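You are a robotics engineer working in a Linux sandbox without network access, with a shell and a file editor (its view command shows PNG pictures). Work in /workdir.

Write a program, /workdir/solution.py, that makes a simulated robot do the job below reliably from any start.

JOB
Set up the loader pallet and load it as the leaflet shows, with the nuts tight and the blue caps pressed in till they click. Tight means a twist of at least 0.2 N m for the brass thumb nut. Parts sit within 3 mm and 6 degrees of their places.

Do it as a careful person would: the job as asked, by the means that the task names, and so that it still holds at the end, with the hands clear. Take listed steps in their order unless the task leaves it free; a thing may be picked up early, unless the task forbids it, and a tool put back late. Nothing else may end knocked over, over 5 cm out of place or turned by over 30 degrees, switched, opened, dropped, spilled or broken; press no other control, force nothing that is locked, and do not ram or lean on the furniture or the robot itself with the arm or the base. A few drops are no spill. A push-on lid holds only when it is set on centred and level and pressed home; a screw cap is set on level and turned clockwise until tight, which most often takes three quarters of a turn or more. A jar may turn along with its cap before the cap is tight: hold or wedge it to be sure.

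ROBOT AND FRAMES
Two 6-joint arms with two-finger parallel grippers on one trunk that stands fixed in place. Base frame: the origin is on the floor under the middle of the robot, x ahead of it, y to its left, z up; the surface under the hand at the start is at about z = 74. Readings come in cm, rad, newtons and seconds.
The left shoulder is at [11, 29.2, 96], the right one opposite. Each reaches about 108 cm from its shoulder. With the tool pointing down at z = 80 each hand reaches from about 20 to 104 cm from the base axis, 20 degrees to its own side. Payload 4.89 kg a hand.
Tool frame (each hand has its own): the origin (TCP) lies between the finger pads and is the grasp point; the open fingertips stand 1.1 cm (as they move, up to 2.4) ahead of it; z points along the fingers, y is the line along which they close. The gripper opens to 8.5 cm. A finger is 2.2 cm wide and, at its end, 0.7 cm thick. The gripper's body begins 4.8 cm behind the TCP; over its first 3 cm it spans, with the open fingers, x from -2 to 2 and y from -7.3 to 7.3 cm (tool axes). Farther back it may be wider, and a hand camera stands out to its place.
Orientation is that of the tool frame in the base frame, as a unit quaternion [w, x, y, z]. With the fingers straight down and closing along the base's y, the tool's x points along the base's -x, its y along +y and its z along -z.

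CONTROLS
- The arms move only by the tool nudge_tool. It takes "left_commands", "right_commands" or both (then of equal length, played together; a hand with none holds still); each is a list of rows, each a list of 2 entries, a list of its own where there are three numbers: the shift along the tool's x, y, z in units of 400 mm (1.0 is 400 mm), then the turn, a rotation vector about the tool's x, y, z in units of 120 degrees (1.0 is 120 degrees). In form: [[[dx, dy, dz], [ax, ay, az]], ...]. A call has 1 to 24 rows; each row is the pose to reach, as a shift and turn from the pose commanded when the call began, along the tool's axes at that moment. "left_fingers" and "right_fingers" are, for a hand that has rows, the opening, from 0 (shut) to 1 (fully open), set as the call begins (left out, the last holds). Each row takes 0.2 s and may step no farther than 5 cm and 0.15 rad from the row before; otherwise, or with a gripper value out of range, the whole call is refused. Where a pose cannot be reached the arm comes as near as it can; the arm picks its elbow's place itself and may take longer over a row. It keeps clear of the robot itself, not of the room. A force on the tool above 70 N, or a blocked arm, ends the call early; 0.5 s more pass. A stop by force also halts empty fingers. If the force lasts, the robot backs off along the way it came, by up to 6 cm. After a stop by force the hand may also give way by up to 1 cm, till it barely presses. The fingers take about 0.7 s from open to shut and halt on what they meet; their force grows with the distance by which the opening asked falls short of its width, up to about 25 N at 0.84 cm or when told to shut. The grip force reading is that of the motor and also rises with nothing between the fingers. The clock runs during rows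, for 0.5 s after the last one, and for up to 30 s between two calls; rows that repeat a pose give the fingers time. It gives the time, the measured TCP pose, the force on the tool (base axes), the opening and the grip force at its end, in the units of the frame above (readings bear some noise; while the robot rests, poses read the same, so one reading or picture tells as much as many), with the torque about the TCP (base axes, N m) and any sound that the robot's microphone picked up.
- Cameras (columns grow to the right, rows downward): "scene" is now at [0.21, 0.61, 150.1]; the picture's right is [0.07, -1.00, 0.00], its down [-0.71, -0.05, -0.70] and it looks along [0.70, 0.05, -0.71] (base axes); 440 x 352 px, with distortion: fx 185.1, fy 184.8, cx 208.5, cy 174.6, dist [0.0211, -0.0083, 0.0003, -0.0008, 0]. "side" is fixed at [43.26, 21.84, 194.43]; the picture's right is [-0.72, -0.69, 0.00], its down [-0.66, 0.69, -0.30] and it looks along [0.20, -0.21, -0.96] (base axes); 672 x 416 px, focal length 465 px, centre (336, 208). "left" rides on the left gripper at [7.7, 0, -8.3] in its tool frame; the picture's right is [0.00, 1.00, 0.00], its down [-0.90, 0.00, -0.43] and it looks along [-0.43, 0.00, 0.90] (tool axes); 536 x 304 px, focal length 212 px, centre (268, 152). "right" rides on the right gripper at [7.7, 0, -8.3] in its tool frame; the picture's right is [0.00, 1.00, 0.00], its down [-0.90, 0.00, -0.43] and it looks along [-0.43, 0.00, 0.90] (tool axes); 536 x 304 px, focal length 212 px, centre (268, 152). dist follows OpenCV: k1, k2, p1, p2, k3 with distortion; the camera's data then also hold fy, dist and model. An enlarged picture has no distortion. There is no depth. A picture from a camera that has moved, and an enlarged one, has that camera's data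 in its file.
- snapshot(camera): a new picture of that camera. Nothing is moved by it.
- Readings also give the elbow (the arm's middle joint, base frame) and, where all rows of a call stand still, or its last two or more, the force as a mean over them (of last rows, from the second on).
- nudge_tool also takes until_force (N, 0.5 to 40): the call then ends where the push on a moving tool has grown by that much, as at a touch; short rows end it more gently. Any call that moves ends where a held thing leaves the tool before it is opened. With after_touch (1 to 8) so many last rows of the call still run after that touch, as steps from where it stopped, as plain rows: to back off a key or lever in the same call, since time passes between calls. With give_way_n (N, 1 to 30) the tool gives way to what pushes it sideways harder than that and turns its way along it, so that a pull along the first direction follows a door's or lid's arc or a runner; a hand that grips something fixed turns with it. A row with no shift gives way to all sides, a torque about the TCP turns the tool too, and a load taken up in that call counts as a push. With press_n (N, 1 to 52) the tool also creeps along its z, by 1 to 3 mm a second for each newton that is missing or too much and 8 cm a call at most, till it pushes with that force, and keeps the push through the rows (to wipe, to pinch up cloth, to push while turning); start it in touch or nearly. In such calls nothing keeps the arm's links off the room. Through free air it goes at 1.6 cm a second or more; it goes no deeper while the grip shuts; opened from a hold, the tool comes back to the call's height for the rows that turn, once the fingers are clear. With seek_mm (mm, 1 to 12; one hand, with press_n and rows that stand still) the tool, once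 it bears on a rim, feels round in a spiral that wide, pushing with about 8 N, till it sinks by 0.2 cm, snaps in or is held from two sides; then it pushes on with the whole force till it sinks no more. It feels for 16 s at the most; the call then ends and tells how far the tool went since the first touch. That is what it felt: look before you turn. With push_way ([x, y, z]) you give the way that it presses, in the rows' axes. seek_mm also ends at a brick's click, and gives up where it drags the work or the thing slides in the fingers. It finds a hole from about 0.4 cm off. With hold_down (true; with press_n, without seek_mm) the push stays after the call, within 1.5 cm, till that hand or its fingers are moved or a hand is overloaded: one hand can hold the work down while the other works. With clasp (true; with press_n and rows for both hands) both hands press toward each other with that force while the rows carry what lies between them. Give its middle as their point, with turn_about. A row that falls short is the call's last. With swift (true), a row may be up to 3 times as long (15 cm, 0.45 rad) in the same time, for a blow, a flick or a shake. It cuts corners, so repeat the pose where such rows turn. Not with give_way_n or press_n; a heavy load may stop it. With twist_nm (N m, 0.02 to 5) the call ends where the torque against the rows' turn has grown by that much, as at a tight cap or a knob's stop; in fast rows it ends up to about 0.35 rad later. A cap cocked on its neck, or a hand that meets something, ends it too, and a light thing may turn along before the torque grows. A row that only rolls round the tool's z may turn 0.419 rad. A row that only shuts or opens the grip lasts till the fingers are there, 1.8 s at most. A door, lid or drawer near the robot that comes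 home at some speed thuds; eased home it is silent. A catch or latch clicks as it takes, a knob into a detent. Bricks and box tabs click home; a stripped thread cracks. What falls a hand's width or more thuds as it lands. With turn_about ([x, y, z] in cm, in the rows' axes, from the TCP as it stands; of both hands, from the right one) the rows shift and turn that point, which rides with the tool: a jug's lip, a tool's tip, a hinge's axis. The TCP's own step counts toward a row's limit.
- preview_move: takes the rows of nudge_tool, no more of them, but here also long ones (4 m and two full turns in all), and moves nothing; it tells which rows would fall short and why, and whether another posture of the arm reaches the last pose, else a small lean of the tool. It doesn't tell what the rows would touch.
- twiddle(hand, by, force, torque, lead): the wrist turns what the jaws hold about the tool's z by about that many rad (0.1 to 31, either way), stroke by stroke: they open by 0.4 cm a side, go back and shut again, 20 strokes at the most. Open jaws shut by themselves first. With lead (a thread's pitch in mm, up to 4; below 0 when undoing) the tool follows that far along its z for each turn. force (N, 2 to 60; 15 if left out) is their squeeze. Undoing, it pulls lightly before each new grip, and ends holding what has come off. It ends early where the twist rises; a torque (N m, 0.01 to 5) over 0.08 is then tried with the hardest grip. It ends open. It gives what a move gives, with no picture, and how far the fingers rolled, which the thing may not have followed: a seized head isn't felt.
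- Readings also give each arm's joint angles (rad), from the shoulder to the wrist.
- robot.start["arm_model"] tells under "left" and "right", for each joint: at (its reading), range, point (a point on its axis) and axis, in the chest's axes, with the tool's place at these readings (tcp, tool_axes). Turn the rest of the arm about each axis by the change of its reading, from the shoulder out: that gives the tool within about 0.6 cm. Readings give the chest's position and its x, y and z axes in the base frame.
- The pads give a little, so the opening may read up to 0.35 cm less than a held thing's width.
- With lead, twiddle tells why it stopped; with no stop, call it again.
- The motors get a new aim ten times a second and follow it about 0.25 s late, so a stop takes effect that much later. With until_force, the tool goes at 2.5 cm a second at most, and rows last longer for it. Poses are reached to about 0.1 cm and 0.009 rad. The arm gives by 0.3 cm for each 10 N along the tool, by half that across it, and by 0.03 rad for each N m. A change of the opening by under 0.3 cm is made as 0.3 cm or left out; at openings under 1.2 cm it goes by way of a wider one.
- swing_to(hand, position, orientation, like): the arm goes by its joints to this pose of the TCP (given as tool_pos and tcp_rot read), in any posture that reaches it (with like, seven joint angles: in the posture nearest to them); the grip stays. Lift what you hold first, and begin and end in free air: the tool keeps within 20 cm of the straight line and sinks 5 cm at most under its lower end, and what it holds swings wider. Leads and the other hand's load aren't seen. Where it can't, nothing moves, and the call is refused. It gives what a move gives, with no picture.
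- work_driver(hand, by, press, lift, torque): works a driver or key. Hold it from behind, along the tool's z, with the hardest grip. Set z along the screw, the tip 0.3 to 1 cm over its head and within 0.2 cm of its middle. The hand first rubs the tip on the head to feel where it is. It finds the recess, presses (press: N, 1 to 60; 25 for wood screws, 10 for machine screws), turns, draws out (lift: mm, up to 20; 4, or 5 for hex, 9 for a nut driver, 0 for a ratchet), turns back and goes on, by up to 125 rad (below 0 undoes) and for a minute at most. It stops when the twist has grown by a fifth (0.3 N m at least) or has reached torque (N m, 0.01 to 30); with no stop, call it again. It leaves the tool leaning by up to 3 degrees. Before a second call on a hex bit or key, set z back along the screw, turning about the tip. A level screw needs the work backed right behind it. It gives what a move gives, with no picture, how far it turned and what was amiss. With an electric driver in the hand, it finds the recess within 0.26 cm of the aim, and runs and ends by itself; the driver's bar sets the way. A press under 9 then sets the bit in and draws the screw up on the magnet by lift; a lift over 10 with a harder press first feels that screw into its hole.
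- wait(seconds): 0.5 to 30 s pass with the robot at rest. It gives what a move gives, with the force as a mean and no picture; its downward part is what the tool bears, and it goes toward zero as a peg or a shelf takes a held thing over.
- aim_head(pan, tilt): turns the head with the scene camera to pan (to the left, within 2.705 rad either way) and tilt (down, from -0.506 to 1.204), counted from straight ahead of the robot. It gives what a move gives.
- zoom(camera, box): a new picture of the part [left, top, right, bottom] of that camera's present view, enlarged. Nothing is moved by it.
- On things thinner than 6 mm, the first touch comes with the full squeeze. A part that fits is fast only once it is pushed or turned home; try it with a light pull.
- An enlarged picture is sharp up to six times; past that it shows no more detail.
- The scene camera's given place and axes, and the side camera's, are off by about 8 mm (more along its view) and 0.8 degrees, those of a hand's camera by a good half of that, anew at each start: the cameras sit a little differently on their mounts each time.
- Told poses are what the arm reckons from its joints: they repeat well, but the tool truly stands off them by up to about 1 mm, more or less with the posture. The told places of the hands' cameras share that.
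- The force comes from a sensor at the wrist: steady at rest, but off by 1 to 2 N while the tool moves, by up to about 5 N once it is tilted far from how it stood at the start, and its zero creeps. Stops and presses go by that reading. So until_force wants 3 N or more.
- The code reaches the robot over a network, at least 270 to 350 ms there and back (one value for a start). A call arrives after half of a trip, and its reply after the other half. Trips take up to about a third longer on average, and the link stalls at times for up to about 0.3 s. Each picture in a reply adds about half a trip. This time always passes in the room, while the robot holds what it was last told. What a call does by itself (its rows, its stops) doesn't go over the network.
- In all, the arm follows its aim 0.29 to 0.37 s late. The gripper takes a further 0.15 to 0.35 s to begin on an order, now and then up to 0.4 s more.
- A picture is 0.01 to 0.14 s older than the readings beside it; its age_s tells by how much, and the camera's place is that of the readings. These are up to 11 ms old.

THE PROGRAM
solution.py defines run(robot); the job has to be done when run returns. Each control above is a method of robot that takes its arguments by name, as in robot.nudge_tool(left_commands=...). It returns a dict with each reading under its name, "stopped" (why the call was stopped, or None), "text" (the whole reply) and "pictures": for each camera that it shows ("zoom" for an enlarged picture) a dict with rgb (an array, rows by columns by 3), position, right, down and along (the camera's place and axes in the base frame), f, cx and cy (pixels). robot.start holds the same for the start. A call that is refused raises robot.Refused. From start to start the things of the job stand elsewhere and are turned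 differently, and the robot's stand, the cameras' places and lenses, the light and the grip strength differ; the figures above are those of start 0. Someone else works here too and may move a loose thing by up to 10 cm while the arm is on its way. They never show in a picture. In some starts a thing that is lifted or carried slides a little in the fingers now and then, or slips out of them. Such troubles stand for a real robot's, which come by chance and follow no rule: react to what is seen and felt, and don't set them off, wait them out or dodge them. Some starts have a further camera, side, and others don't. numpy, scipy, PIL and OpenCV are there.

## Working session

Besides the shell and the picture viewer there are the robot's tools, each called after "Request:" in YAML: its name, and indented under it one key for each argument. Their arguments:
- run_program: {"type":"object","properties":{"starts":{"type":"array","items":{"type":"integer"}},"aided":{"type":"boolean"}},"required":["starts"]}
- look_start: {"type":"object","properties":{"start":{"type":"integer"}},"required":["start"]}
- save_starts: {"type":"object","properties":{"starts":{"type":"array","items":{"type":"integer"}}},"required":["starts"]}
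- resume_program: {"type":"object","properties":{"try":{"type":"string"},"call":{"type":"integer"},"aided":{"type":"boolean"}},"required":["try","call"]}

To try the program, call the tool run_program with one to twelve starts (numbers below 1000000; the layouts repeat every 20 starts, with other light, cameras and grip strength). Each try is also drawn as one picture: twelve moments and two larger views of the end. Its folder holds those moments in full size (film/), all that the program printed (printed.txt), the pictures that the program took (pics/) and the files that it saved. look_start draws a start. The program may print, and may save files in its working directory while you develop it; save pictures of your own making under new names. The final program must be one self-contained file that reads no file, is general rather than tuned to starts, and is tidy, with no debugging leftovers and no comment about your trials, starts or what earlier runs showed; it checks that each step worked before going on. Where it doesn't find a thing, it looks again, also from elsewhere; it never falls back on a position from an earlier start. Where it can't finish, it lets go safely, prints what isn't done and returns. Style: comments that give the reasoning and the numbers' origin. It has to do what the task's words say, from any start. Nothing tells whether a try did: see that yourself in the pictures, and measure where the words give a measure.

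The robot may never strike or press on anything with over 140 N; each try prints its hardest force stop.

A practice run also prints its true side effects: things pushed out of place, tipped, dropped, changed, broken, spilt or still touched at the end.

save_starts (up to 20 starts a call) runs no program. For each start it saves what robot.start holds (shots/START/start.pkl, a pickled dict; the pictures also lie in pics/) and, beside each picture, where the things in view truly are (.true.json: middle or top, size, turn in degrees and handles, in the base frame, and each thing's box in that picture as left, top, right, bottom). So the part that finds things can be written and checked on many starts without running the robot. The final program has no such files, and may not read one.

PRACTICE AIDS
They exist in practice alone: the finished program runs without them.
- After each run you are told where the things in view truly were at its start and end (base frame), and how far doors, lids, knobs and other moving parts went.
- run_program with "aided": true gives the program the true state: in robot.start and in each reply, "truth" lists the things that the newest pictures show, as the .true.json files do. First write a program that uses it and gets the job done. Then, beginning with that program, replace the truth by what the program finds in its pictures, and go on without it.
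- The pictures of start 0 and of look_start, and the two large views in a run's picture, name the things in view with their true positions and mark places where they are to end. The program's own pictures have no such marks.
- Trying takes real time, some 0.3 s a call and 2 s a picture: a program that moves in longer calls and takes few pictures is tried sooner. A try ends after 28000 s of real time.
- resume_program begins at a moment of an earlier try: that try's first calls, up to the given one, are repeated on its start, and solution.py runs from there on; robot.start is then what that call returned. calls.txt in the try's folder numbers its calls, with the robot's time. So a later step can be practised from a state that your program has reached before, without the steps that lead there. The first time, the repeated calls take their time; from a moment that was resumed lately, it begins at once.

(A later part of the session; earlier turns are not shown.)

```bash
cd /workdir; cat src/e_finding.py
```

```text
# ----------------------------------------------------------- finding parts

# The circles (height, radius) by which an upright round part is first noticed.
CIRCLES = {'hub': [(3.4, 3.3), (7.25, 1.6), (7.25, 1.05)],
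           'cap': [(1.5, 1.48), (2.9, 0.69)],
           'nut': [(1.5, 1.36), (1.5, 0.46)],
           'spacer': [(1.5, 1.0), (1.5, 0.47)]}
# Bounds on warmth, greenness and brightness, as logarithms against the table's.
# Brass that glares is nearly white, so there the size has to decide.
COLOURS = {'hub': [(-0.2, 0.35), (-0.1, 0.1), (-0.25, 9)],
           'blank': [(-0.1, 0.4), (-0.1, 0.1), (-9, -0.25)],
           'cap': [(-9, -0.35), (-9, 9), (-9, 9)],
           'nut': [(0.0, 9), (-0.01, 9), (-9, 9)],
           'spacer': [(-0.2, 0.32), (-0.08, 0.08), (-0.5, 9)],
           'marker': [(0.55, 9), (0.1, 9), (-9, 9)],
           'plate': [(-0.2, 0.5), (-0.1, 0.1), (-0.3, 9)]}
# The least agreement of a part's edges; chance matches stay some 0.1 below.
SURE = {'hub': 0.5, 'blank': 0.5, 'cap': 0.45, 'nut': 0.65, 'spacer': 0.58, 'marker': 0.45, 'plate': 0.68}
STRAY = 0.06
IDENTIFIED = 0.4
LEVEL = [0.5, 0.5, FIXED, FIXED, FIXED, 0.15]    # spreads of a part that stands upright
FREE = [0.7, 0.7, 0.7, 0.12, 0.12, 0.12]         # and of one that may lie anyhow


def settle(views, kind, pose, reach=0.4):
    """Fits a part that stands on the table or the pallet.  The plates may lie askew."""
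    return refine(views, SHAPES[kind], pose, FREE if kind == 'plate' else LEVEL, reach)


def crossing(eyes, points):
    """Where the lines from the eyes through the points meet; near those points if they hardly cross."""
    rays = unit(points - eyes)
    weights = 1.005 * np.eye(3) - rays[:, :, None] * rays[:, None]
    return np.linalg.solve(weights.sum(0), np.einsum('vij,vj->i', weights, points))


def identify(views, kind, point):
    """How a part lies whose middle is near the point, and how well the views agree with that."""
    shape, eyes, guesses = SHAPES[kind], np.array([view.eye for view in views]), []
    step = 0.11 * shape.size
    for attitude, yaws in attitudes(kind):
        turns = []
        for turn in spin(yaws) @ attitude:
            # The height is not known yet, so each view places the part by itself.
            poses, scores = zip(*(view.search(shape, shifts(frame(point) @ turn, 1.7, step), step) for view in views))
            turns.append((sum(scores), frame(crossing(eyes, spot(np.array(poses), shape.middle))) @ turn))
        guesses.append(max(turns, key=lambda guess: guess[0]))
    fits = [refine(views, shape, pose, FREE, 2.5 * step) for _, pose in sorted(guesses, key=lambda guess: -guess[0])[:13]]
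    scores = [np.mean([view.score(shape, pose)[0] for view in views]) for pose in fits]
    return fits[np.argmax(scores)], max(scores)


def bedded(kind, pose, level):
    """The pose, set square and on the level where it is about so."""
    shape, excess = SHAPES[kind], wrap(4 * tilt_of(pose)) / 4    # over a whole number of right angles
    if abs(excess) < 0.13:
        pose = varied(pose, np.r_[0, 0, 0, excess * unit(np.cross(pose[:3, 2], UP))], shape.middle)
    gap = apply(pose, shape.skin)[:, 2].min() - level
    return raised(pose, -gap) if abs(gap) < 0.45 else pose


class Survey:
    """One hand-camera view, laid out on the table, and what it tells about the bench."""

    STEEPEST = 0.85   # beyond this slant the parts hide one another too much

    def __init__(self, view, bench):
        self.view, self.bench = view, bench
        blocking = [apply(view.tool, corners_of([box])) for box in view.fingers]
        blocking += [thing.points for thing in bench.furniture]
        self.usable = ~view.mask(blocking, view.focal / 50)
        if view.arm.held:
            self.usable &= ~view.arm.load.mask(view, 0.4)
        self.pixel = (view.eye[2] - TABLE_Z) / view.focal
        cells = bench.ground.at(TABLE_Z)
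        self.cells = view.within(self.usable, cells) & (view.slant(cells) < self.STEEPEST)
        bare = cells[self.cells & ~bench.over_pallet(cells, 2) & view.within(self.uncovered(), cells)]
        # Each picture has its own exposure and cast, so colours count against the table's.
        self.table = np.median(sample(view.image, view.project(bare)), 0) if len(bare) > 60 else None

    def uncovered(self, without=(), margin=0.0, kinds=SHAPES):
        """The usable part of the picture that no known thing takes up."""
        things = [thing for thing in self.bench.things if thing not in without and thing.kind in kinds]
        fittings = [apply(self.bench.pallet.pose @ solid.pose, solid.skin()) for solid in PALLET_FITTINGS]
        return self.usable & ~np.any([self.view.mask(fittings, 0)] + [t.mask(self.view, margin) for t in things], 0)

    def ground(self, step):
        seen = self.bench.ground.points[self.cells]
        return Ground(seen.min(0) - 2, seen.max(0) + 2, step)

    def contrast(self, colours):
        """Warmth, greenness and brightness against the table's."""
        brightness = np.log((colours.mean(-1, keepdims=True) + 6) / (self.table.mean() + 6))
        return np.concatenate([tints(colours) - tints(self.table), brightness], -1)

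    def has_colour(self, kind, colours):
        low, high = np.transpose(COLOURS[kind])
        return np.all((colours > low) & (colours < high), -1)

    def looks_like(self, kind, pose):
        shape = SHAPES[kind]
        points = apply(pose, shape.skin[shape.skin[:, 2] > 0.45 * np.percentile(shape.skin[:, 2], 80)])
        colours = sample(self.view.image, self.view.project(points[self.view.within(self.usable, points)]))
        return len(colours) > 5 and self.has_colour(kind, np.median(self.contrast(colours), 0))

    def plates(self):
        ground, z = self.ground(0.3), TABLE_Z + REST_HIGH
        field = ground.field(self.view, z + PLATE_THICK, 0.4, self.usable)
        scores, yaws = ground.match_turning(field, PLATE_BODY.rim, PLATE_BODY.rim_directions, np.arange(0, np.pi, 0.06))
        for cell in ground.peaks(scores, 0.33, 5)[:3]:
            flat = frame((*ground.points[cell], z), yaws[cell] * UP)
            tilts = [flat @ frame(turn=(0, tilt, 0)) for tilt in (0, -0.13, 0.13)]
            fits = [settle([self.view], 'plate', pose, 1.3) for pose in tilts]
            yield 'plate', max(fits, key=lambda pose: self.view.score(SHAPES['plate'], pose))

    def round_parts(self):
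        ground = self.ground(float(np.clip(self.pixel, 0.08, 0.15)))
        level = self.bench.level(ground.points)
        fields = {z: ground.field(self.view, level + z, 0.1, self.usable) for z in (1.5, 2.9, 3.4, 7.25)}
        for kind, circles in CIRCLES.items():
            each = np.array([ground.match(fields[z], ring_of(r, 48), ring_of(1, 48)) for z, r in circles])
            for cell in ground.peaks(each.mean(0) * (each.min(0) > 0.25), 0.55, 1.0)[:12]:
                pose = frame((*ground.points[cell], level[cell]))
                yield 'blank' if kind == 'hub' and self.looks_like('blank', pose) else kind, pose

    def markers(self):
        """The marker shows no full circle, so it is sought round each yellow patch."""
        ground, shape = self.ground(0.3), SHAPES['marker']
        yellow = self.has_colour('marker', self.contrast(ground.picture(self.view, TABLE_Z + 3)[0]))
        yellow &= self.view.within(self.uncovered(margin=0.2, kinds=['nut']), ground.at(TABLE_Z + 3))
        labels, count = ndimage.label(yellow)
        for points in (ground.points[labels == n + 1] for n in range(count)):
            if 3 < len(points) * ground.step ** 2 < 45:
                middle = points.mean(0)
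                pose = frame((*middle, self.bench.level(middle)))
                tries = [self.view.search(shape, shifts(pose @ spin(yaw), 1.2, 0.2), 0.25) for yaw in np.arange(0, np.pi, 0.2)]
                yield 'marker', max(tries, key=lambda found: found[1])[0]

    def strays(self, kind):
        """Points where an unknown patch of a part's colour and size lies, the likeliest first."""
        if self.table is None or kind == 'plate':
            return []
        shape, ground = SHAPES[kind], self.ground(0.12)
        points = ground.at(0) + (self.bench.level(ground.points) + 0.8 * shape.radius)[..., None] * UP
        colours = self.contrast(ground.picture(self.view, points[..., 2])[0])
        warmth, green, brightness = np.moveaxis(colours, -1, 0)
        table = (np.abs(warmth) < 0.13) & (brightness > -0.6) & (brightness < 0.17)
        pallet = self.bench.over_pallet(points, 1.5) & (np.abs(warmth) < 0.09) & (brightness < 0)
        wood = (warmth > 0.35) & (green < 0.12)
        # A part may have come to lie on a plate, but steel doesn't show there.
        kinds = COUNTS.keys() - ({'plate'} if kind not in ('spacer', 'hub') else set())
        unknown = self.view.within(self.uncovered(margin=0.2, kinds=kinds), points)
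        plates = self.view.within(~self.uncovered(margin=0.2, kinds=['plate']), points) & (green < 0.1) & (warmth > -0.35)
        # Opening by 0.6 cm takes off the pallet's lettering and the known things' fringes.
        labels, count = ndimage.label(ndimage.binary_opening(unknown & ~(table | pallet | wood | plates), np.ones((5, 5))))
        border = ndimage.binary_dilation(~self.view.within(self.usable, points), iterations=2)
        found = []
        for patch in (labels == n + 1 for n in range(count)):
            extent = 2 * length(points[patch] - points[patch].mean(0)).max()
            share = patch.sum() * ground.step ** 2 / (2 * shape.size) ** 2
            if share > 0.1 and extent < 3.5 * shape.size and not border[patch].any() and self.has_colour(kind, np.median(colours[patch], 0)):
                found.append((points[patch].mean(0), share))
        return sorted(found, key=lambda each: -each[1])

    def quality(self, thing, share):
        return self.view.detail(thing.middle) * np.cos(self.view.slant(thing.middle)) ** 2 * share ** 2

    def in_plain_sight(self, thing, without=()):
        """Whether most of the thing lies in the picture, with nothing known in front of it."""
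        taller = thing.points[:, 2].max() - 0.3
        lower = [other for other in self.bench.things if other.points[:, 2].max() < taller]
        clear = self.view.within(self.uncovered([thing, *without, *lower]), thing.points)
        return clear.mean() > 0.7 and self.view.slant(thing.middle) < self.STEEPEST

    def enter(self, kind, pose):
        """Checks a candidate and enters it on the bench; gives the thing that it is, or None."""
        view, things = self.view, self.bench.things
        thing = Thing(kind, pose)
        rivals = [other for other in things if other.collides(thing)]
        used_up = sum(other.placed and other.kind == kind for other in things) == COUNTS[kind]
        if used_up or any(other.placed for other in rivals) or not self.looks_like(kind, pose):
            return None
        if kind != 'plate' and not self.in_plain_sight(thing, [other for other in rivals if other.shape.radius < 1.5 * thing.shape.radius]):
            return None
        thing.pose = settle([view], kind, pose)
        score, share = view.score(thing.shape, thing.pose)
        thing.quality = self.quality(thing, share)
        if score < SURE[kind] or share < 0.6:
            return None
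        for other in rivals:
            better = score > view.score(other.shape, other.pose)[0] + 0.1
            if other.kind == kind:
                moved = better and cKDTree(other.points).query(thing.points)[0].max() > 0.8
                # Only a close look tells how a fallen part lies; this one may not undo that.
                if (moved or thing.quality > other.quality) and (kind == 'plate' or self.bench.stands_plainly(other)):
                    other.pose, other.quality = thing.pose, thing.quality
                return other
            if not better:
                return None
        things[:] = [other for other in things if other not in rivals] + [thing]
        return thing

    def update(self):
        """Brings the bench up to date."""
        if self.table is None:
            return
        seen = [self.enter(*found) for finder in (self.plates, self.round_parts, self.markers) for found in finder()]
        for thing in self.bench.loose():
            if thing not in seen and self.in_plain_sight(thing):
                pose = settle([self.view], thing.kind, thing.pose)
                least = 0.25 if is_fallen(thing) else 0.7 * SURE[thing.kind]
                if self.view.score(thing.shape, pose)[0] < least or not self.looks_like(thing.kind, pose):
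                    self.bench.things.remove(thing)
        self.map_surface()

    def map_surface(self):
        ground, z = self.bench.ground, TABLE_Z + REST_HIGH / 2
        warmth, green, brightness = np.moveaxis(self.contrast(ground.picture(self.view, z)[0]), -1, 0)
        # Shadows are soft and keep the table's tint; a part's edge is a step.
        step = ndimage.morphological_gradient(brightness, 3)
        bare = (np.abs(warmth) < 0.13) & (np.abs(brightness) < 0.6) & (step < 0.2)
        wood = (warmth > 0.35) & (ndimage.maximum_filter(green, 3) < 0.12)    # the fringe of a yellow part is brown
        cells = ndimage.binary_erosion(self.view.within(self.uncovered(margin=0.2), ground.at(z)), np.ones((3, 3)))
        cells &= (self.view.slant(ground.at(z)) < 0.65) & ~self.bench.over_pallet(ground.points, 0.8)
        self.bench.surface[cells] = np.select([bare, wood], [BARE, WOOD], OTHER)[cells]
```

```bash
cd /workdir; cat src/f_planning.py
```

```text
# ---------------------------------------------------------------- planning

# The width between the pads, and how low the fingertips go over the part's underside.
GRIPS = {'spacer': (2.0, 0.3), 'nut': (2.7, 0.45), 'cap': (1.4, 1.55), 'hub': (3.2, 4.5), 'blank': (3.3, 4.6),
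         'marker': (0.4, 3.4), 'plate': (1.2, 0.85)}
# A fallen part is taken across its widest band: that one's width, and from where to where it runs on the part.
BANDS = {'spacer': (2.0, 0.1, 1.4), 'nut': (2.7, 0.55, 1.5), 'cap': (2.95, 1.12, 1.4), 'hub': (6.6, 2.6, 3.3),
         'blank': (6.7, 2.65, 3.5), 'marker': (2.4, 0.7, 2.3)}
# A leaning tool reaches farther and gets by the leaflet; upright is best.
TILTS = np.radians([0, 11, -11, 22, -22, 34, -34, 45, -45])
STEEPEST_AT_SITE = {'nut': 0.15, 'cap': 0.4, 'plate': 0.4}
MOST_LEAN = 0.97      # beyond this the gripper's housing comes too near the table
FIRST_STROKE = 3.2    # the turn that a nut gets on its stud before it is let go
LEAST_GAP = 0.2


class Site:
    """A place on the pallet.  The part slides in by depth; the mark is what to aim by."""

    def __init__(self, kind, pose, depth, mark):
        self.kind, self.pose, self.depth, self.mark = kind, pose, depth, mark
        self.thing, self.fault = None, None

    def seats(self, pose):
        """Whether a part at this pose sits here.  The limits allow for the camera's errors."""
        ends = np.outer([-1, 1], (STUD_X, 0, 0)) if self.kind == 'plate' else [(0, 0, 0)]
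        errors = invert(self.pose) @ pose @ symmetries(self.kind)
        turns = angle_between(errors, np.eye(4)) if self.kind == 'marker' else tilt_of(errors)
        return np.any((length(apply(errors, ends) - ends).max(1) < 0.45) & (turns < 0.1))


def lay_out(pallet):
    """All sites, in the leaflet's order."""
    def at(x, y, z=0.0):
        return pallet @ frame((x, y, z))

    top = SPACER_HIGH + PLATE_THICK
    rows = {y: Thing('plate', at(0, y, SPACER_HIGH)) for y in (ROW_Y, -ROW_Y)}
    return ([Site('spacer', at(x, y), STUD_HIGH, Thing('stud', at(x, y))) for x, y in STUDS]
            + [Site('plate', row.pose, STUD_HIGH - SPACER_HIGH, Thing('spaced pallet', pallet)) for row in rows.values()]
            + [Site('nut', at(x, y, top), STUD_HIGH - top, Thing('stud tip', at(x, y))) for x, y in STUDS]
            + [Site('hub', at(x, ROW_Y), top, rows[ROW_Y]) for x in POCKETS_X]
            + [Site('cap', at(x, ROW_Y, HUB_HIGH - CAP_PLUG), CAP_PLUG, Thing('hub', at(x, ROW_Y))) for x in POCKETS_X]
            + [Site('blank', at(x, -ROW_Y), top, rows[-ROW_Y]) for x in POCKETS_X]
            + [Site('marker', at(RING_X, 0), RING_HIGH, Thing('socket', at(RING_X, 0)))])


def symmetries(kind):
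    return spin(np.arange(0, 2 * np.pi - 0.01, np.pi if kind in ('plate', 'marker') else np.pi / 12))


def ideal_hold(kind, tilt):
    """An upright part's pose in the tool frame.  The pads' lowest corner keeps its height at any tilt."""
    width, floor = GRIPS[kind]
    tip = (0.7 * np.sin(tilt), 0, floor + PAD_HALF * abs(np.sin(tilt)))
    tool = frame(tip) @ lean(tilt) @ frame((0, 0, -fingertip(width)))
    if kind == 'plate':
        # By a post, closing toward the plate's middle: its weight can't twist it in the pads then.
        tool = frame((*POST, 0)) @ spin(np.arctan2(POST[1], POST[0]) + np.pi / 2) @ tool
    return invert(tool)


def lean_of(tools):
    return np.pi - tilt_of(tools)


def keeps_above(tools, width, level):
    """Whether the fingertips stay 0.2 cm above a level, and the gripper's body 1.1 cm."""
    boxes = hand_boxes(width)
    fingers, body = (apply(tools, corners_of(part))[..., 2].min(-1) - level for part in (boxes[:6], boxes[6:]))
    return (fingers > 0.2) & (body > 1.1) & (lean_of(tools) < MOST_LEAN)


def releases(kind, hold, width, present):
    """The attitudes in which a held part can be let go on the level 0, the most upright first.

    A part falls upright from well inside the tilt at which it would tip over (0.4 rad for the
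    marker, 0.6 for a hub, 0.8 for a nut).  Else it is laid on its side, or as it is at present.
    """
    shape, across = SHAPES[kind], invert(hold)[:3, 1]
    tilts = [0.17, 0.35, 0.5][:{'marker': 1, 'spacer': 3, 'nut': 3}.get(kind, 2)] + [1.15, 1.57, 1.83]
    turns = [0] + [sign * tilt for tilt in tilts for sign in (1, -1) if kind != 'plate']
    for pose in [*frame(turn=np.outer(turns, across)), present]:
        pose = frame(-spot(pose, shape.middle)) @ pose
        pose = raised(pose, shape.low[2] - apply(pose, shape.skin)[:, 2].min())
        if keeps_above(pose @ invert(hold), width, 0):
            yield pose


def band_holds(thing):
    """The holds for a fallen part as (effort, hold, width), the best first.

    The fingers close level and lean toward the part's top; leaning the other way then stands it up.
    A ring that has rolled against something may have to be taken by its faces instead.
    """
    shape, axis, points = thing.shape, thing.pose[:3, 2], thing.points
    rolls = thing.kind in ('spacer', 'nut') and abs(axis[2]) < 0.25
    tips = lattice(span(0.9, 0.3), [0], np.arange(0, 1.3, 0.2))    # where the fingertips may be from the band's middle
    holds = []
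    for quarter, tilt in itertools.product(range(0, 4, 1 if rolls else 2), span(MOST_LEAN, 0.12)):
        width, *ends = (shape.high[2], shape.middle[2], shape.middle[2]) if quarter % 2 else BANDS[thing.kind]
        band = apply(thing.pose, np.outer(np.linspace(*ends, 5), UP))
        aim = frame(band[2]) @ spin(np.arctan2(axis[1], axis[0]) + quarter * np.pi / 2) @ lean(tilt)
        # The bite is how far inside the pads' border the band lies, on average.
        x, _, z = np.moveaxis(tips[:, None] - apply(invert(aim), band), -1, 0)
        bites = np.clip(np.minimum(PAD_HALF - np.abs(x), z), 0, 0.7).mean(1)
        tools, found = aim @ frame(tips - fingertip(width) * UP), []
        bites *= keeps_above(tools, width, points[:, 2].min())
        for index in np.argsort(-bites, kind='stable')[:min(np.sum(bites > 0.15), 12)]:
            hold = invert(tools[index]) @ thing.pose
            if box_distance(apply(hold, shape.skin), hand_boxes(width + 0.3)).min() > 0.05:
                end = next(releases(thing.kind, hold, width, thing.pose), thing.pose)
                leans = tilt ** 2 + lean_of(end @ invert(hold)) ** 2
                found.append((tilt_of(end) + 2 * (tilt_of(end) > 0.6) + 0.6 * leans + 0.15 / bites[index], hold, width))
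        holds += sorted(found, key=lambda each: each[0])[:1]
    return sorted(holds, key=lambda each: each[0])


class Stance:
    """How a hand takes a part or puts it down: the part's pose as it is held, and the fingers' opening."""

    def __init__(self, cost=np.inf, arm=None, hold=None, width=None, target=None, pose=None, opening=None):
        self.cost, self.arm, self.hold, self.width = cost, arm, hold, width
        self.target, self.pose, self.opening = target, pose, opening

    def __bool__(self):
        return bool(np.isfinite(self.cost))

    @property
    def tool(self):
        return self.pose @ invert(self.hold)


def cheapest(stances):
    return min(stances, key=lambda stance: stance.cost, default=Stance())


class Planner:
    def __init__(self, bench, arms):
        self.bench, self.arms = bench, arms
        self.failed = []    # tool poses at which something went wrong

    def hemmed_in(self, target, without):
        """Whether things are in the way of a part that goes straight down to a site, or up from the table."""
        shape = SHAPES[target.kind]
        if isinstance(target, Site):
            # A plate needs the gap beneath it clear as well.
            others, skin, start = self.bench.loose(), shape.skin, -SPACER_HIGH * (target.kind == 'plate')
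        else:
            # The part is shrunk, since a neighbour that only touches it doesn't hold it down.
            skin = shape.middle + (shape.skin - shape.middle) * (1 - 1.1 / (shape.high - shape.low))
            others, start = self.bench.things, 0.9
        others = [other.points for other in others if other not in without]
        column = np.vstack([apply(target.pose, skin) + height * UP for height in np.arange(start, 7, 0.6)])
        return bool(others) and cKDTree(np.vstack(others)).query(column, distance_upper_bound=0.32)[0].min() < 1

    def stance(self, arm, hold, width, target, without=()):
        """The best way for a hand with this hold to be at a thing or a site."""
        kind, at_site, without = target.kind, isinstance(target, Site), [target, *without]
        depth = target.depth if at_site else 0
        poses = target.pose @ symmetries(kind)
        tools = poses @ invert(hold)
        usable = arm.reaches(tools) & arm.reaches(raised(tools, depth + 1 if at_site else 2))
        usable &= lean_of(tools) < (STEEPEST_AT_SITE.get(kind, 0.9) if at_site else 1.1)
        usable &= (np.abs(tools[:, 2, 1]) < 0.15) | (kind == 'plate')    # the fingers close level
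        if not usable.any() or self.hemmed_in(target, without):
            return Stance()
        poses, tools = poses[usable], tools[usable]
        spare, rolls, _, _ = arm.posture(tools)
        points = self.bench.obstacles(without)
        points = points[length(points[:, :2] - target.pose[:2, 3]) < 45]
        closed = np.minimum(*(arm.clearance(raised(tools, h), width, points) for h in (0, 3)))
        # The camera should see the place, the wrist shouldn't turn for nothing, and a second try should differ.
        top = spot(target.pose, SHAPES[kind].middle) + (SHAPES[kind].middle[2] + depth) * UP
        costs = 0.6 * obstruction(points, top, (raised(tools, 7) @ CAMERA_MOUNT)[:, :3, 3])
        costs += 0.03 * np.abs(rolls - arm.posture(arm.aim)[1])
        costs += 0.1 * np.maximum(1 - spare, 0) + 0.01 * max(0, -arm.side * target.pose[1, 3])
        for tool in self.failed:
            costs += 0.4 * (length(tools[:, :3, 3] - tool[:3, 3]) < 3) * (angle_between(tools, tool) < 0.4)
        stances = []
        for play in (0.9, 0.5):
            opening = width + 2 * play
            gaps = np.minimum(closed, arm.clearance(tools, opening, points))
            if at_site and kind == 'nut':
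                # The hand spins all the way round there, clockwise, which lowers the last joint's angle.
                gaps = np.where(rolls > FIRST_STROKE - ROLL_LIMIT + 0.1, gaps.min(), -1)
            total = np.where(gaps > LEAST_GAP, costs + 2 * np.maximum(0.9 - gaps, 0) + (0.9 - play), np.inf)
            stances.append(Stance(total.min(), arm, hold, width, target, poses[total.argmin()], opening))
        return cheapest(stances)

    def likewise(self, stance, target, without=()):
        """The same hand with the same hold at another target."""
        return self.stance(stance.arm, stance.hold, stance.width, target, without)

    def loaded(self, arm, target):
        """A hand with what it holds at a target."""
        return self.stance(arm, arm.hold, arm.opening, target)

    def stances(self, targets, tilt, without=()):
        """For a tilt, all the ways in which a hand can be at one of the upright targets, best first."""
        found = [self.stance(arm, ideal_hold(target.kind, tilt), GRIPS[target.kind][0], target, without)
                 for target, arm in itertools.product(targets, self.arms) if not is_fallen(target)]
        return sorted(filter(None, found), key=lambda stance: stance.cost)

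    def righting(self, thing, holds, without=()):
        """The best way to take a fallen part by one of the holds."""
        best = Stance()
        for (effort, hold, width), arm in itertools.product(holds, self.arms):
            if effort > best.cost:
                break
            take = self.stance(arm, hold, width, thing, without)
            take.cost += effort
            best = cheapest([best, take])
        return best

    def first(self, targets, without=()):
        """A way to be at one of the targets, with the least tilt."""
        for tilt in TILTS:
            for stance in self.stances(targets, tilt, without):
                return stance
        return cheapest(self.righting(thing, band_holds(thing), without) for thing in targets if is_fallen(thing))

    def direct(self, things, sites):
        """The best way to take one of the things so that the same hand can bring it to one of the sites."""
        best, best_cost = Stance(), np.inf
        for tilt in TILTS:
            leaning = 2 * abs(tilt)
            if best_cost < leaning + 0.2 or abs(tilt) > STEEPEST_AT_SITE.get(sites[0].kind, 1):
                break
            for take in self.stances(things, tilt):
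                if take.cost + leaning < best_cost:
                    cost = take.cost + leaning + min(self.likewise(take, site, [take.target]).cost for site in sites)
                    if cost < best_cost:
                        best, best_cost = take, cost
        return best

    def free_spots(self, thing, attitude, near):
        """Yields the thing as it would lie in that attitude on free spots, the roomy and near ones first.

        Small parts want bare table.  A plate may also lie on the pallet or a rest, as at the start.
        """
        bench, ground, kind = self.bench, self.bench.ground, thing.kind
        on_pallet = bench.over_pallet(ground.points, 1.6)
        surface = ndimage.median_filter(bench.surface, 3)
        taken = (surface != BARE) | on_pallet
        heights = np.select([bench.over_pallet(ground.points), surface == WOOD], [PALLET_THICK, REST_HIGH], 0)
        if kind == 'plate':
            taken &= ~on_pallet & ~ndimage.binary_dilation(surface == WOOD, iterations=4)
        # The thing's old place counts as taken, as something may lie beneath it.
        fittings = bench.pallet.points[bench.pallet.points[:, 2] > bench.pallet.pose[2, 3] + 0.3]
        taken[ground.cells(np.vstack([fittings] + [t.points for t in [thing, *bench.things, *bench.furniture]]))] = True
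        room = ndimage.distance_transform_edt(np.pad(~taken, 1))[1:-1, 1:-1] * ground.step

        places = at_height(ground.points[::3, ::3][room[::3, ::3] > 3], TABLE_Z)
        tilted = tilt_of(attitude) > 0.05
        yaws = np.arange(18 if tilted or kind in ('plate', 'marker') else 1) * (1 + tilted) * np.pi / 18
        poses = (frame(places)[:, None] @ spin(yaws)).reshape(-1, 4, 4)
        hull = cv2.convexHull(apply(attitude, thing.shape.skin)[:, :2].astype(np.float32))
        outline = along_loop(cv2.approxPolyDP(hull, 0.2, True)[:, 0], 1.5)[0]
        cells = ground.cells(apply(poses, at_height(outline, 0)))
        gaps = room[cells].min(1)
        merits = np.minimum(gaps, 5) - 0.04 * length(poses[:, :2, 3] - near[:2]) - 2 * heights[cells].std(1)
        order = np.argsort(-merits)[gaps[np.argsort(-merits)] > 1.0]
        # The best ones lie close together, so the rest are thinned out to get round the table.
        for index in np.r_[order[:300], order[300::11][:700]]:
            yield Thing(kind, raised(poses[index] @ attitude, heights[cells[0][index], cells[1][index]].max()))

    def resting_place(self, arm, sites):
        """How to set the held part down, if possible so that it can go on from there: to its site, or upright."""
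        thing = arm.held
        put = self.first([site for site in sites if site.kind == thing.kind])
        for attitude in releases(thing.kind, arm.hold, arm.opening, arm.load.pose):
            holds = band_holds(Thing(thing.kind, attitude)) if tilt_of(attitude) > 0.6 else []
            fallback = Stance()
            for place in self.free_spots(thing, attitude, (put.pose if put else thing.pose)[:3, 3]):
                stance = self.loaded(arm, place)
                if stance.cost < 1.5:
                    fallback = fallback or stance
                    if holds:
                        can_go_on = self.righting(place, holds[:8]).cost < holds[0][0] + 1
                    else:
                        upright = frame((*place.pose[:2, 3], place.points[:, 2].min() - place.shape.low[2]), yaw_of(place.pose) * UP)
                        can_go_on = not put or self.likewise(put, Thing(thing.kind, upright)).cost < 1.5
                    if can_go_on:
                        return stance
            if fallback:
                return fallback
        return self.loaded(arm, thing)    # back to where it came from

    def culprit(self, targets, spared=()):
        """A way to take a loose thing that is in the way of one of the targets, or of such a thing."""
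        for target in targets:
            tree = cKDTree(Thing(target.kind, target.pose).points)
            others = [other for other in self.bench.loose() if other not in (target, *spared)]
            others = sorted(others, key=lambda other: tree.query(other.points)[0].min())[:7]
            if not self.first([target], others):
                continue
            for other in others[::-1]:    # the farthest first: which ones may stay?
                if self.first([target], [rest for rest in others if rest is not other]):
                    others.remove(other)
            take = self.first(others) or self.culprit(others, [target, *spared])
            if take:
                return take
        return Stance()
```

```bash
cd /workdir; cat src/g_rig.py
```

```text
# ----------------------------------------------- getting about and looking

class Rig:
    """Both arms over the bench.  One works at a time, while the other waits at its side."""

    def __init__(self, robot):
        self.robot = robot
        self.arms = [Arm(robot, 'left'), Arm(robot, 'right')]
        self.bench = None

    def parking(self, arm):
        return frame((42, 56 * arm.side, 108)) @ DOWN

    def is_parked(self, arm):
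        return length(arm.aim[:3, 3] - self.parking(arm)[:3, 3]) < 1

    def park(self, arm):
        if not self.is_parked(arm):
            self.travel(arm, self.parking(arm))

    def aloft(self, arm, poses, opening, extra=0.0):
        """The poses, raised till the hand and its load clear all parts."""
        points = np.vstack([corners_of(hand_boxes(opening))] + ([apply(arm.hold, arm.held.shape.skin)] if arm.held else []))
        lowest = apply(poses, points)[..., 2].min(-1)
        return arm.drawn_in(raised(poses, np.maximum(0, self.bench.ceiling() + extra - lowest)))

    def travel(self, arm, goal, opening=None):
        """Up, across and down to a pose; round the front of the leaflet and the bin if need be."""
        for other in self.arms:
            if other is not arm and length(goal[:3, 3] - self.parking(arm)[:3, 3]) > 1:
                self.park(other)
        width, furniture = max(arm.opening, opening or 0), self.bench.furniture_points

        def gaps(poses):
            gap = arm.clearance(poses, width, furniture, 1.5)
            if arm.held:
                box = [(arm.held.shape.low, arm.held.shape.high)]
                gap = np.minimum(gap, box_clearance(poses @ arm.hold, box, furniture, 1.5))
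            return gap

        ends = [self.aloft(arm, pose, width) for pose in (arm.aim, goal)]
        wanted = min(2.0, gaps(np.array(ends)).min() - 0.1)
        front = -self.bench.pallet.pose[:3, 1]
        detours = lattice([0, 8, 18], [0, 8, 18], [0, 8, 20])
        best, best_gap = None, -np.inf
        for out, back, extra in sorted(detours, key=lambda d: d[0] + d[1] + 2 * d[2]):
            vias = [self.aloft(arm, frame(away * front) @ end, width, extra) for away, end in zip((out, back), ends)]
            across = np.concatenate([straight(ends[0], vias[0])[:None if out + extra else 0], arm.sweep(*vias),
                                     straight(vias[1], ends[1])[:None if back + extra else 0]])
            across = self.aloft(arm, across, width)
            gap = gaps(across).min() if np.all(np.abs(arm.posture(across)[1]) < ROLL_LIMIT + 0.1) else -9
            if gap > best_gap:
                best, best_gap = across, gap
            if gap >= wanted:
                break
        if best_gap < min(wanted, 0.3):
            raise Trouble(f'no free way for the {arm.name} arm')
        # The arm lags 0.3 s, so each corner is held for a row lest it be cut.
        rise = [*straight(arm.aim, ends[0], 3.5), ends[0]] if ends[0][2, 3] > arm.aim[2, 3] + 0.2 else []
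        fall = [ends[1], *straight(ends[1], goal, 3.0)] if ends[1][2, 3] > goal[2, 3] + 0.2 else []
        if not arm.follow(np.array([*rise, *best, *fall]), opening):
            arm.glide(goal)

    def viewpoint(self, arm, target, distance, roll=None, slant=0.0, obstacles=None):
        """A pose from which the arm's camera sees the target, if given past the obstacles; or None.

        The target lies 0.24 rad above the line of sight, amid the part of the
        picture that the fingers leave free.
        """
        yaws, tilts = lattice(span(np.pi, np.pi / 12)[1:], np.radians([-22, -11, 0, 11, 22, 34])).T
        poses = spin(yaws) @ lean(tilts)
        poses[:, :3, 3] = target - spot(poses @ CAMERA_MOUNT, distance * unit(np.array([0, -0.24, 1])))
        poses = poses[arm.reaches(poses) & (poses[:, 2, 3] > self.bench.ceiling() + 2.5)]
        if len(poses):
            poses = poses[arm.clearance(poses, FULL_OPENING, self.bench.furniture_points, 2.0) > 2.4]
        if not len(poses):
            return None
        spare, rolls, _, _ = arm.posture(poses)
        eyes = (poses @ CAMERA_MOUNT)[:, :3, 3]
        turning = 0.1 * np.abs(rolls - arm.posture(arm.aim)[1]) if roll is None else np.abs(rolls - roll)
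        costs = np.abs(np.arccos(unit(eyes - target)[:, 2]) - slant) + turning + 0.1 * np.maximum(2 - spare, 0)
        if obstacles is not None:
            costs += obstruction(obstacles, target, eyes)
        return poses[costs.argmin()]

    def face(self, target, distance, arms=None, **viewing):
        """Brings a hand's camera over the target; gives that arm, or None.

        The arm that is at work comes first unless the target is well on the other's side.
        """
        for arm in arms or sorted(self.arms, key=lambda arm: 20 * self.is_parked(arm) - arm.side * target[1]):
            pose = self.viewpoint(arm, target, distance, **viewing)
            if pose is not None:
                self.travel(arm, pose, FULL_OPENING)
                return arm
        return None

    def find_bench(self):
        """Clears the head camera's view, and finds the pallet and the furniture in it."""
        for arm in self.arms:
            # The hands start above everything on the table.
            high = raised(arm.aim, max(0, 108 - arm.aim[2, 3]))
            arm.follow(np.concatenate([straight(arm.aim, high), arm.sweep(high, self.parking(arm))]), FULL_OPENING)
        width, height = self.robot.start['pictures']['scene']['rgb'].shape[1::-1]
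        for pan, tilt, zoom in ((0, 0.76, 1.6), (0.2, 0.85, 1.3), (-0.2, 0.7, 1.3)):
            self.robot.aim_head(pan=pan, tilt=tilt)
            box = np.outer([1 - 1 / zoom, 1 + 1 / zoom], [width / 2, height / 2]).ravel().astype(int).tolist()
            view = View(self.robot.zoom(camera='scene', box=box)['pictures']['zoom'])
            pallet = find_pallet(view)
            if pallet is not None:
                self.bench = Bench(pallet, find_furniture(view, pallet))
                return
        raise Trouble('the pallet is not to be seen')

    def calibration_views(self, arm, shift):
        """Views from all round the pallet's end.  Each arm takes the far one, which it can circle more freely."""
        end = self.bench.at(-arm.side * STUD_X + 1, 0, 2)
        views = []
        for roll, slant in ((0, 0.5), (1.2, 0.0), (2.6, 0.4), (-1.0, 0.2), (-2.4, 0.0)):
            if self.face(end, 23 + 8 * shift, [arm], roll=roll + shift, slant=slant):
                views += [arm.view(end, 2)] + ([arm.view()] if abs(roll) > 2 or not roll else [])
        middle = self.bench.at(arm.side * 3, 0, 2)
        if self.face(middle, 26 + 8 * shift, [arm]):
            views += [arm.view(middle, 1.3)]
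        return views

    def calibrate(self, arm):
        """Calibrates a hand's camera; gives the pallet's pose and the views."""
        for shift in (0, 0.5, -0.3):
            views = self.calibration_views(arm, shift)
            pallet, score = calibrate(arm, views, self.bench.pallet.pose)
            if score > 0.58:    # a right fit gives 0.66 or more
                return pallet, views
        raise Trouble(f'the {arm.name} camera does not show the pallet clearly')

    def look(self, target, distance, arms=None, **viewing):
        """Surveys the table round a point in a wide picture, and in an enlarged one for the small parts."""
        arm, surveys = self.face(target, distance, arms, **viewing), []
        for zoom in (1, 2) if arm else ():
            surveys.append(Survey(arm.view(target, zoom), self.bench))
            surveys[-1].update()
        return surveys

    def examine(self, kind, point):
        """Looks closely from two sides; if a loose part of this kind lies there, it is entered as it lies."""
        views, box = [], point + (SHAPES[kind].size + 1.7) * lattice(*[(-1, 1)] * 3) * [1, 1, 0.3]
        for roll in (-1.3, 1.3):
            arm = self.face(point, 21, roll=roll, slant=0.4, obstacles=self.bench.obstacles())
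            if not arm:
                return False
            views.append(arm.view(box, 4))
        pose, score = identify(views, kind, point)
        thing = Thing(kind, bedded(kind, pose, self.bench.level(point)), quality=np.inf)
        rivals = [other for other in self.bench.things if other.collides(thing)]
        if score < IDENTIFIED or any(other.placed or other.kind != kind for other in rivals):
            return False
        self.bench.things[:] = [other for other in self.bench.things if other not in rivals] + [thing]
        return True

    def seek(self, kind, targets, **viewing):
        """Looks round one point after another for a part that is not known yet, however it lies."""
        examined = []
        for target in targets:
            known = self.bench.loose(kind)
            surveys = self.look(target, 30, **viewing)
            new = [thing for thing in self.bench.loose(kind) if thing not in known]
            for thing in new if kind != 'plate' else ():    # from above, a part on its head looks much the same
                self.bench.things.remove(thing)
                if not self.examine(kind, thing.middle):
                    self.bench.things.append(thing)
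            if new or not self.bench.lacks(kind):
                return
            strays = sorted(sum((survey.strays(kind) for survey in surveys), []), key=lambda stray: -stray[1])
            for point, _ in strays[:4]:
                if all(length(point - other) > 2 for other in examined):
                    if self.examine(kind, point):
                        return
                    examined.append(point)

    def survey_spots(self, arm, shift=0.0):
        """Points that cover an arm's half of the table; an enlarged picture takes in 45 by 26 cm."""
        spots = np.array([(0, 12), (23, 12), (46, 12), (46, -12), (23, -12)]) + (shift, 0.5 * shift)
        return [self.bench.at(*(-arm.side * point), 0) for point in spots]

    def prepare(self):
        """Finds the bench, calibrates both hand cameras on the pallet and maps the parts."""
        self.find_bench()
        for arm in self.arms:
            pallet, views = self.calibrate(arm)
            if arm is self.arms[0]:
                # The head camera is a centimetre or two off, for the furniture as for the pallet.
                shift = frame(pallet[:3, 3] - self.bench.pallet.pose[:3, 3])
                wide = [view for view in views if view.focal < 1.1 * min(other.focal for other in views)]
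                self.bench = Bench(pallet, [Thing(thing.kind, locate(thing.kind, wide, shift @ thing.pose, 3.5, 0.5, 0.1), True)
                                            for thing in self.bench.furniture])
            for target in self.survey_spots(arm):
                self.look(target, 36, [arm] + [other for other in self.arms if other is not arm])
```

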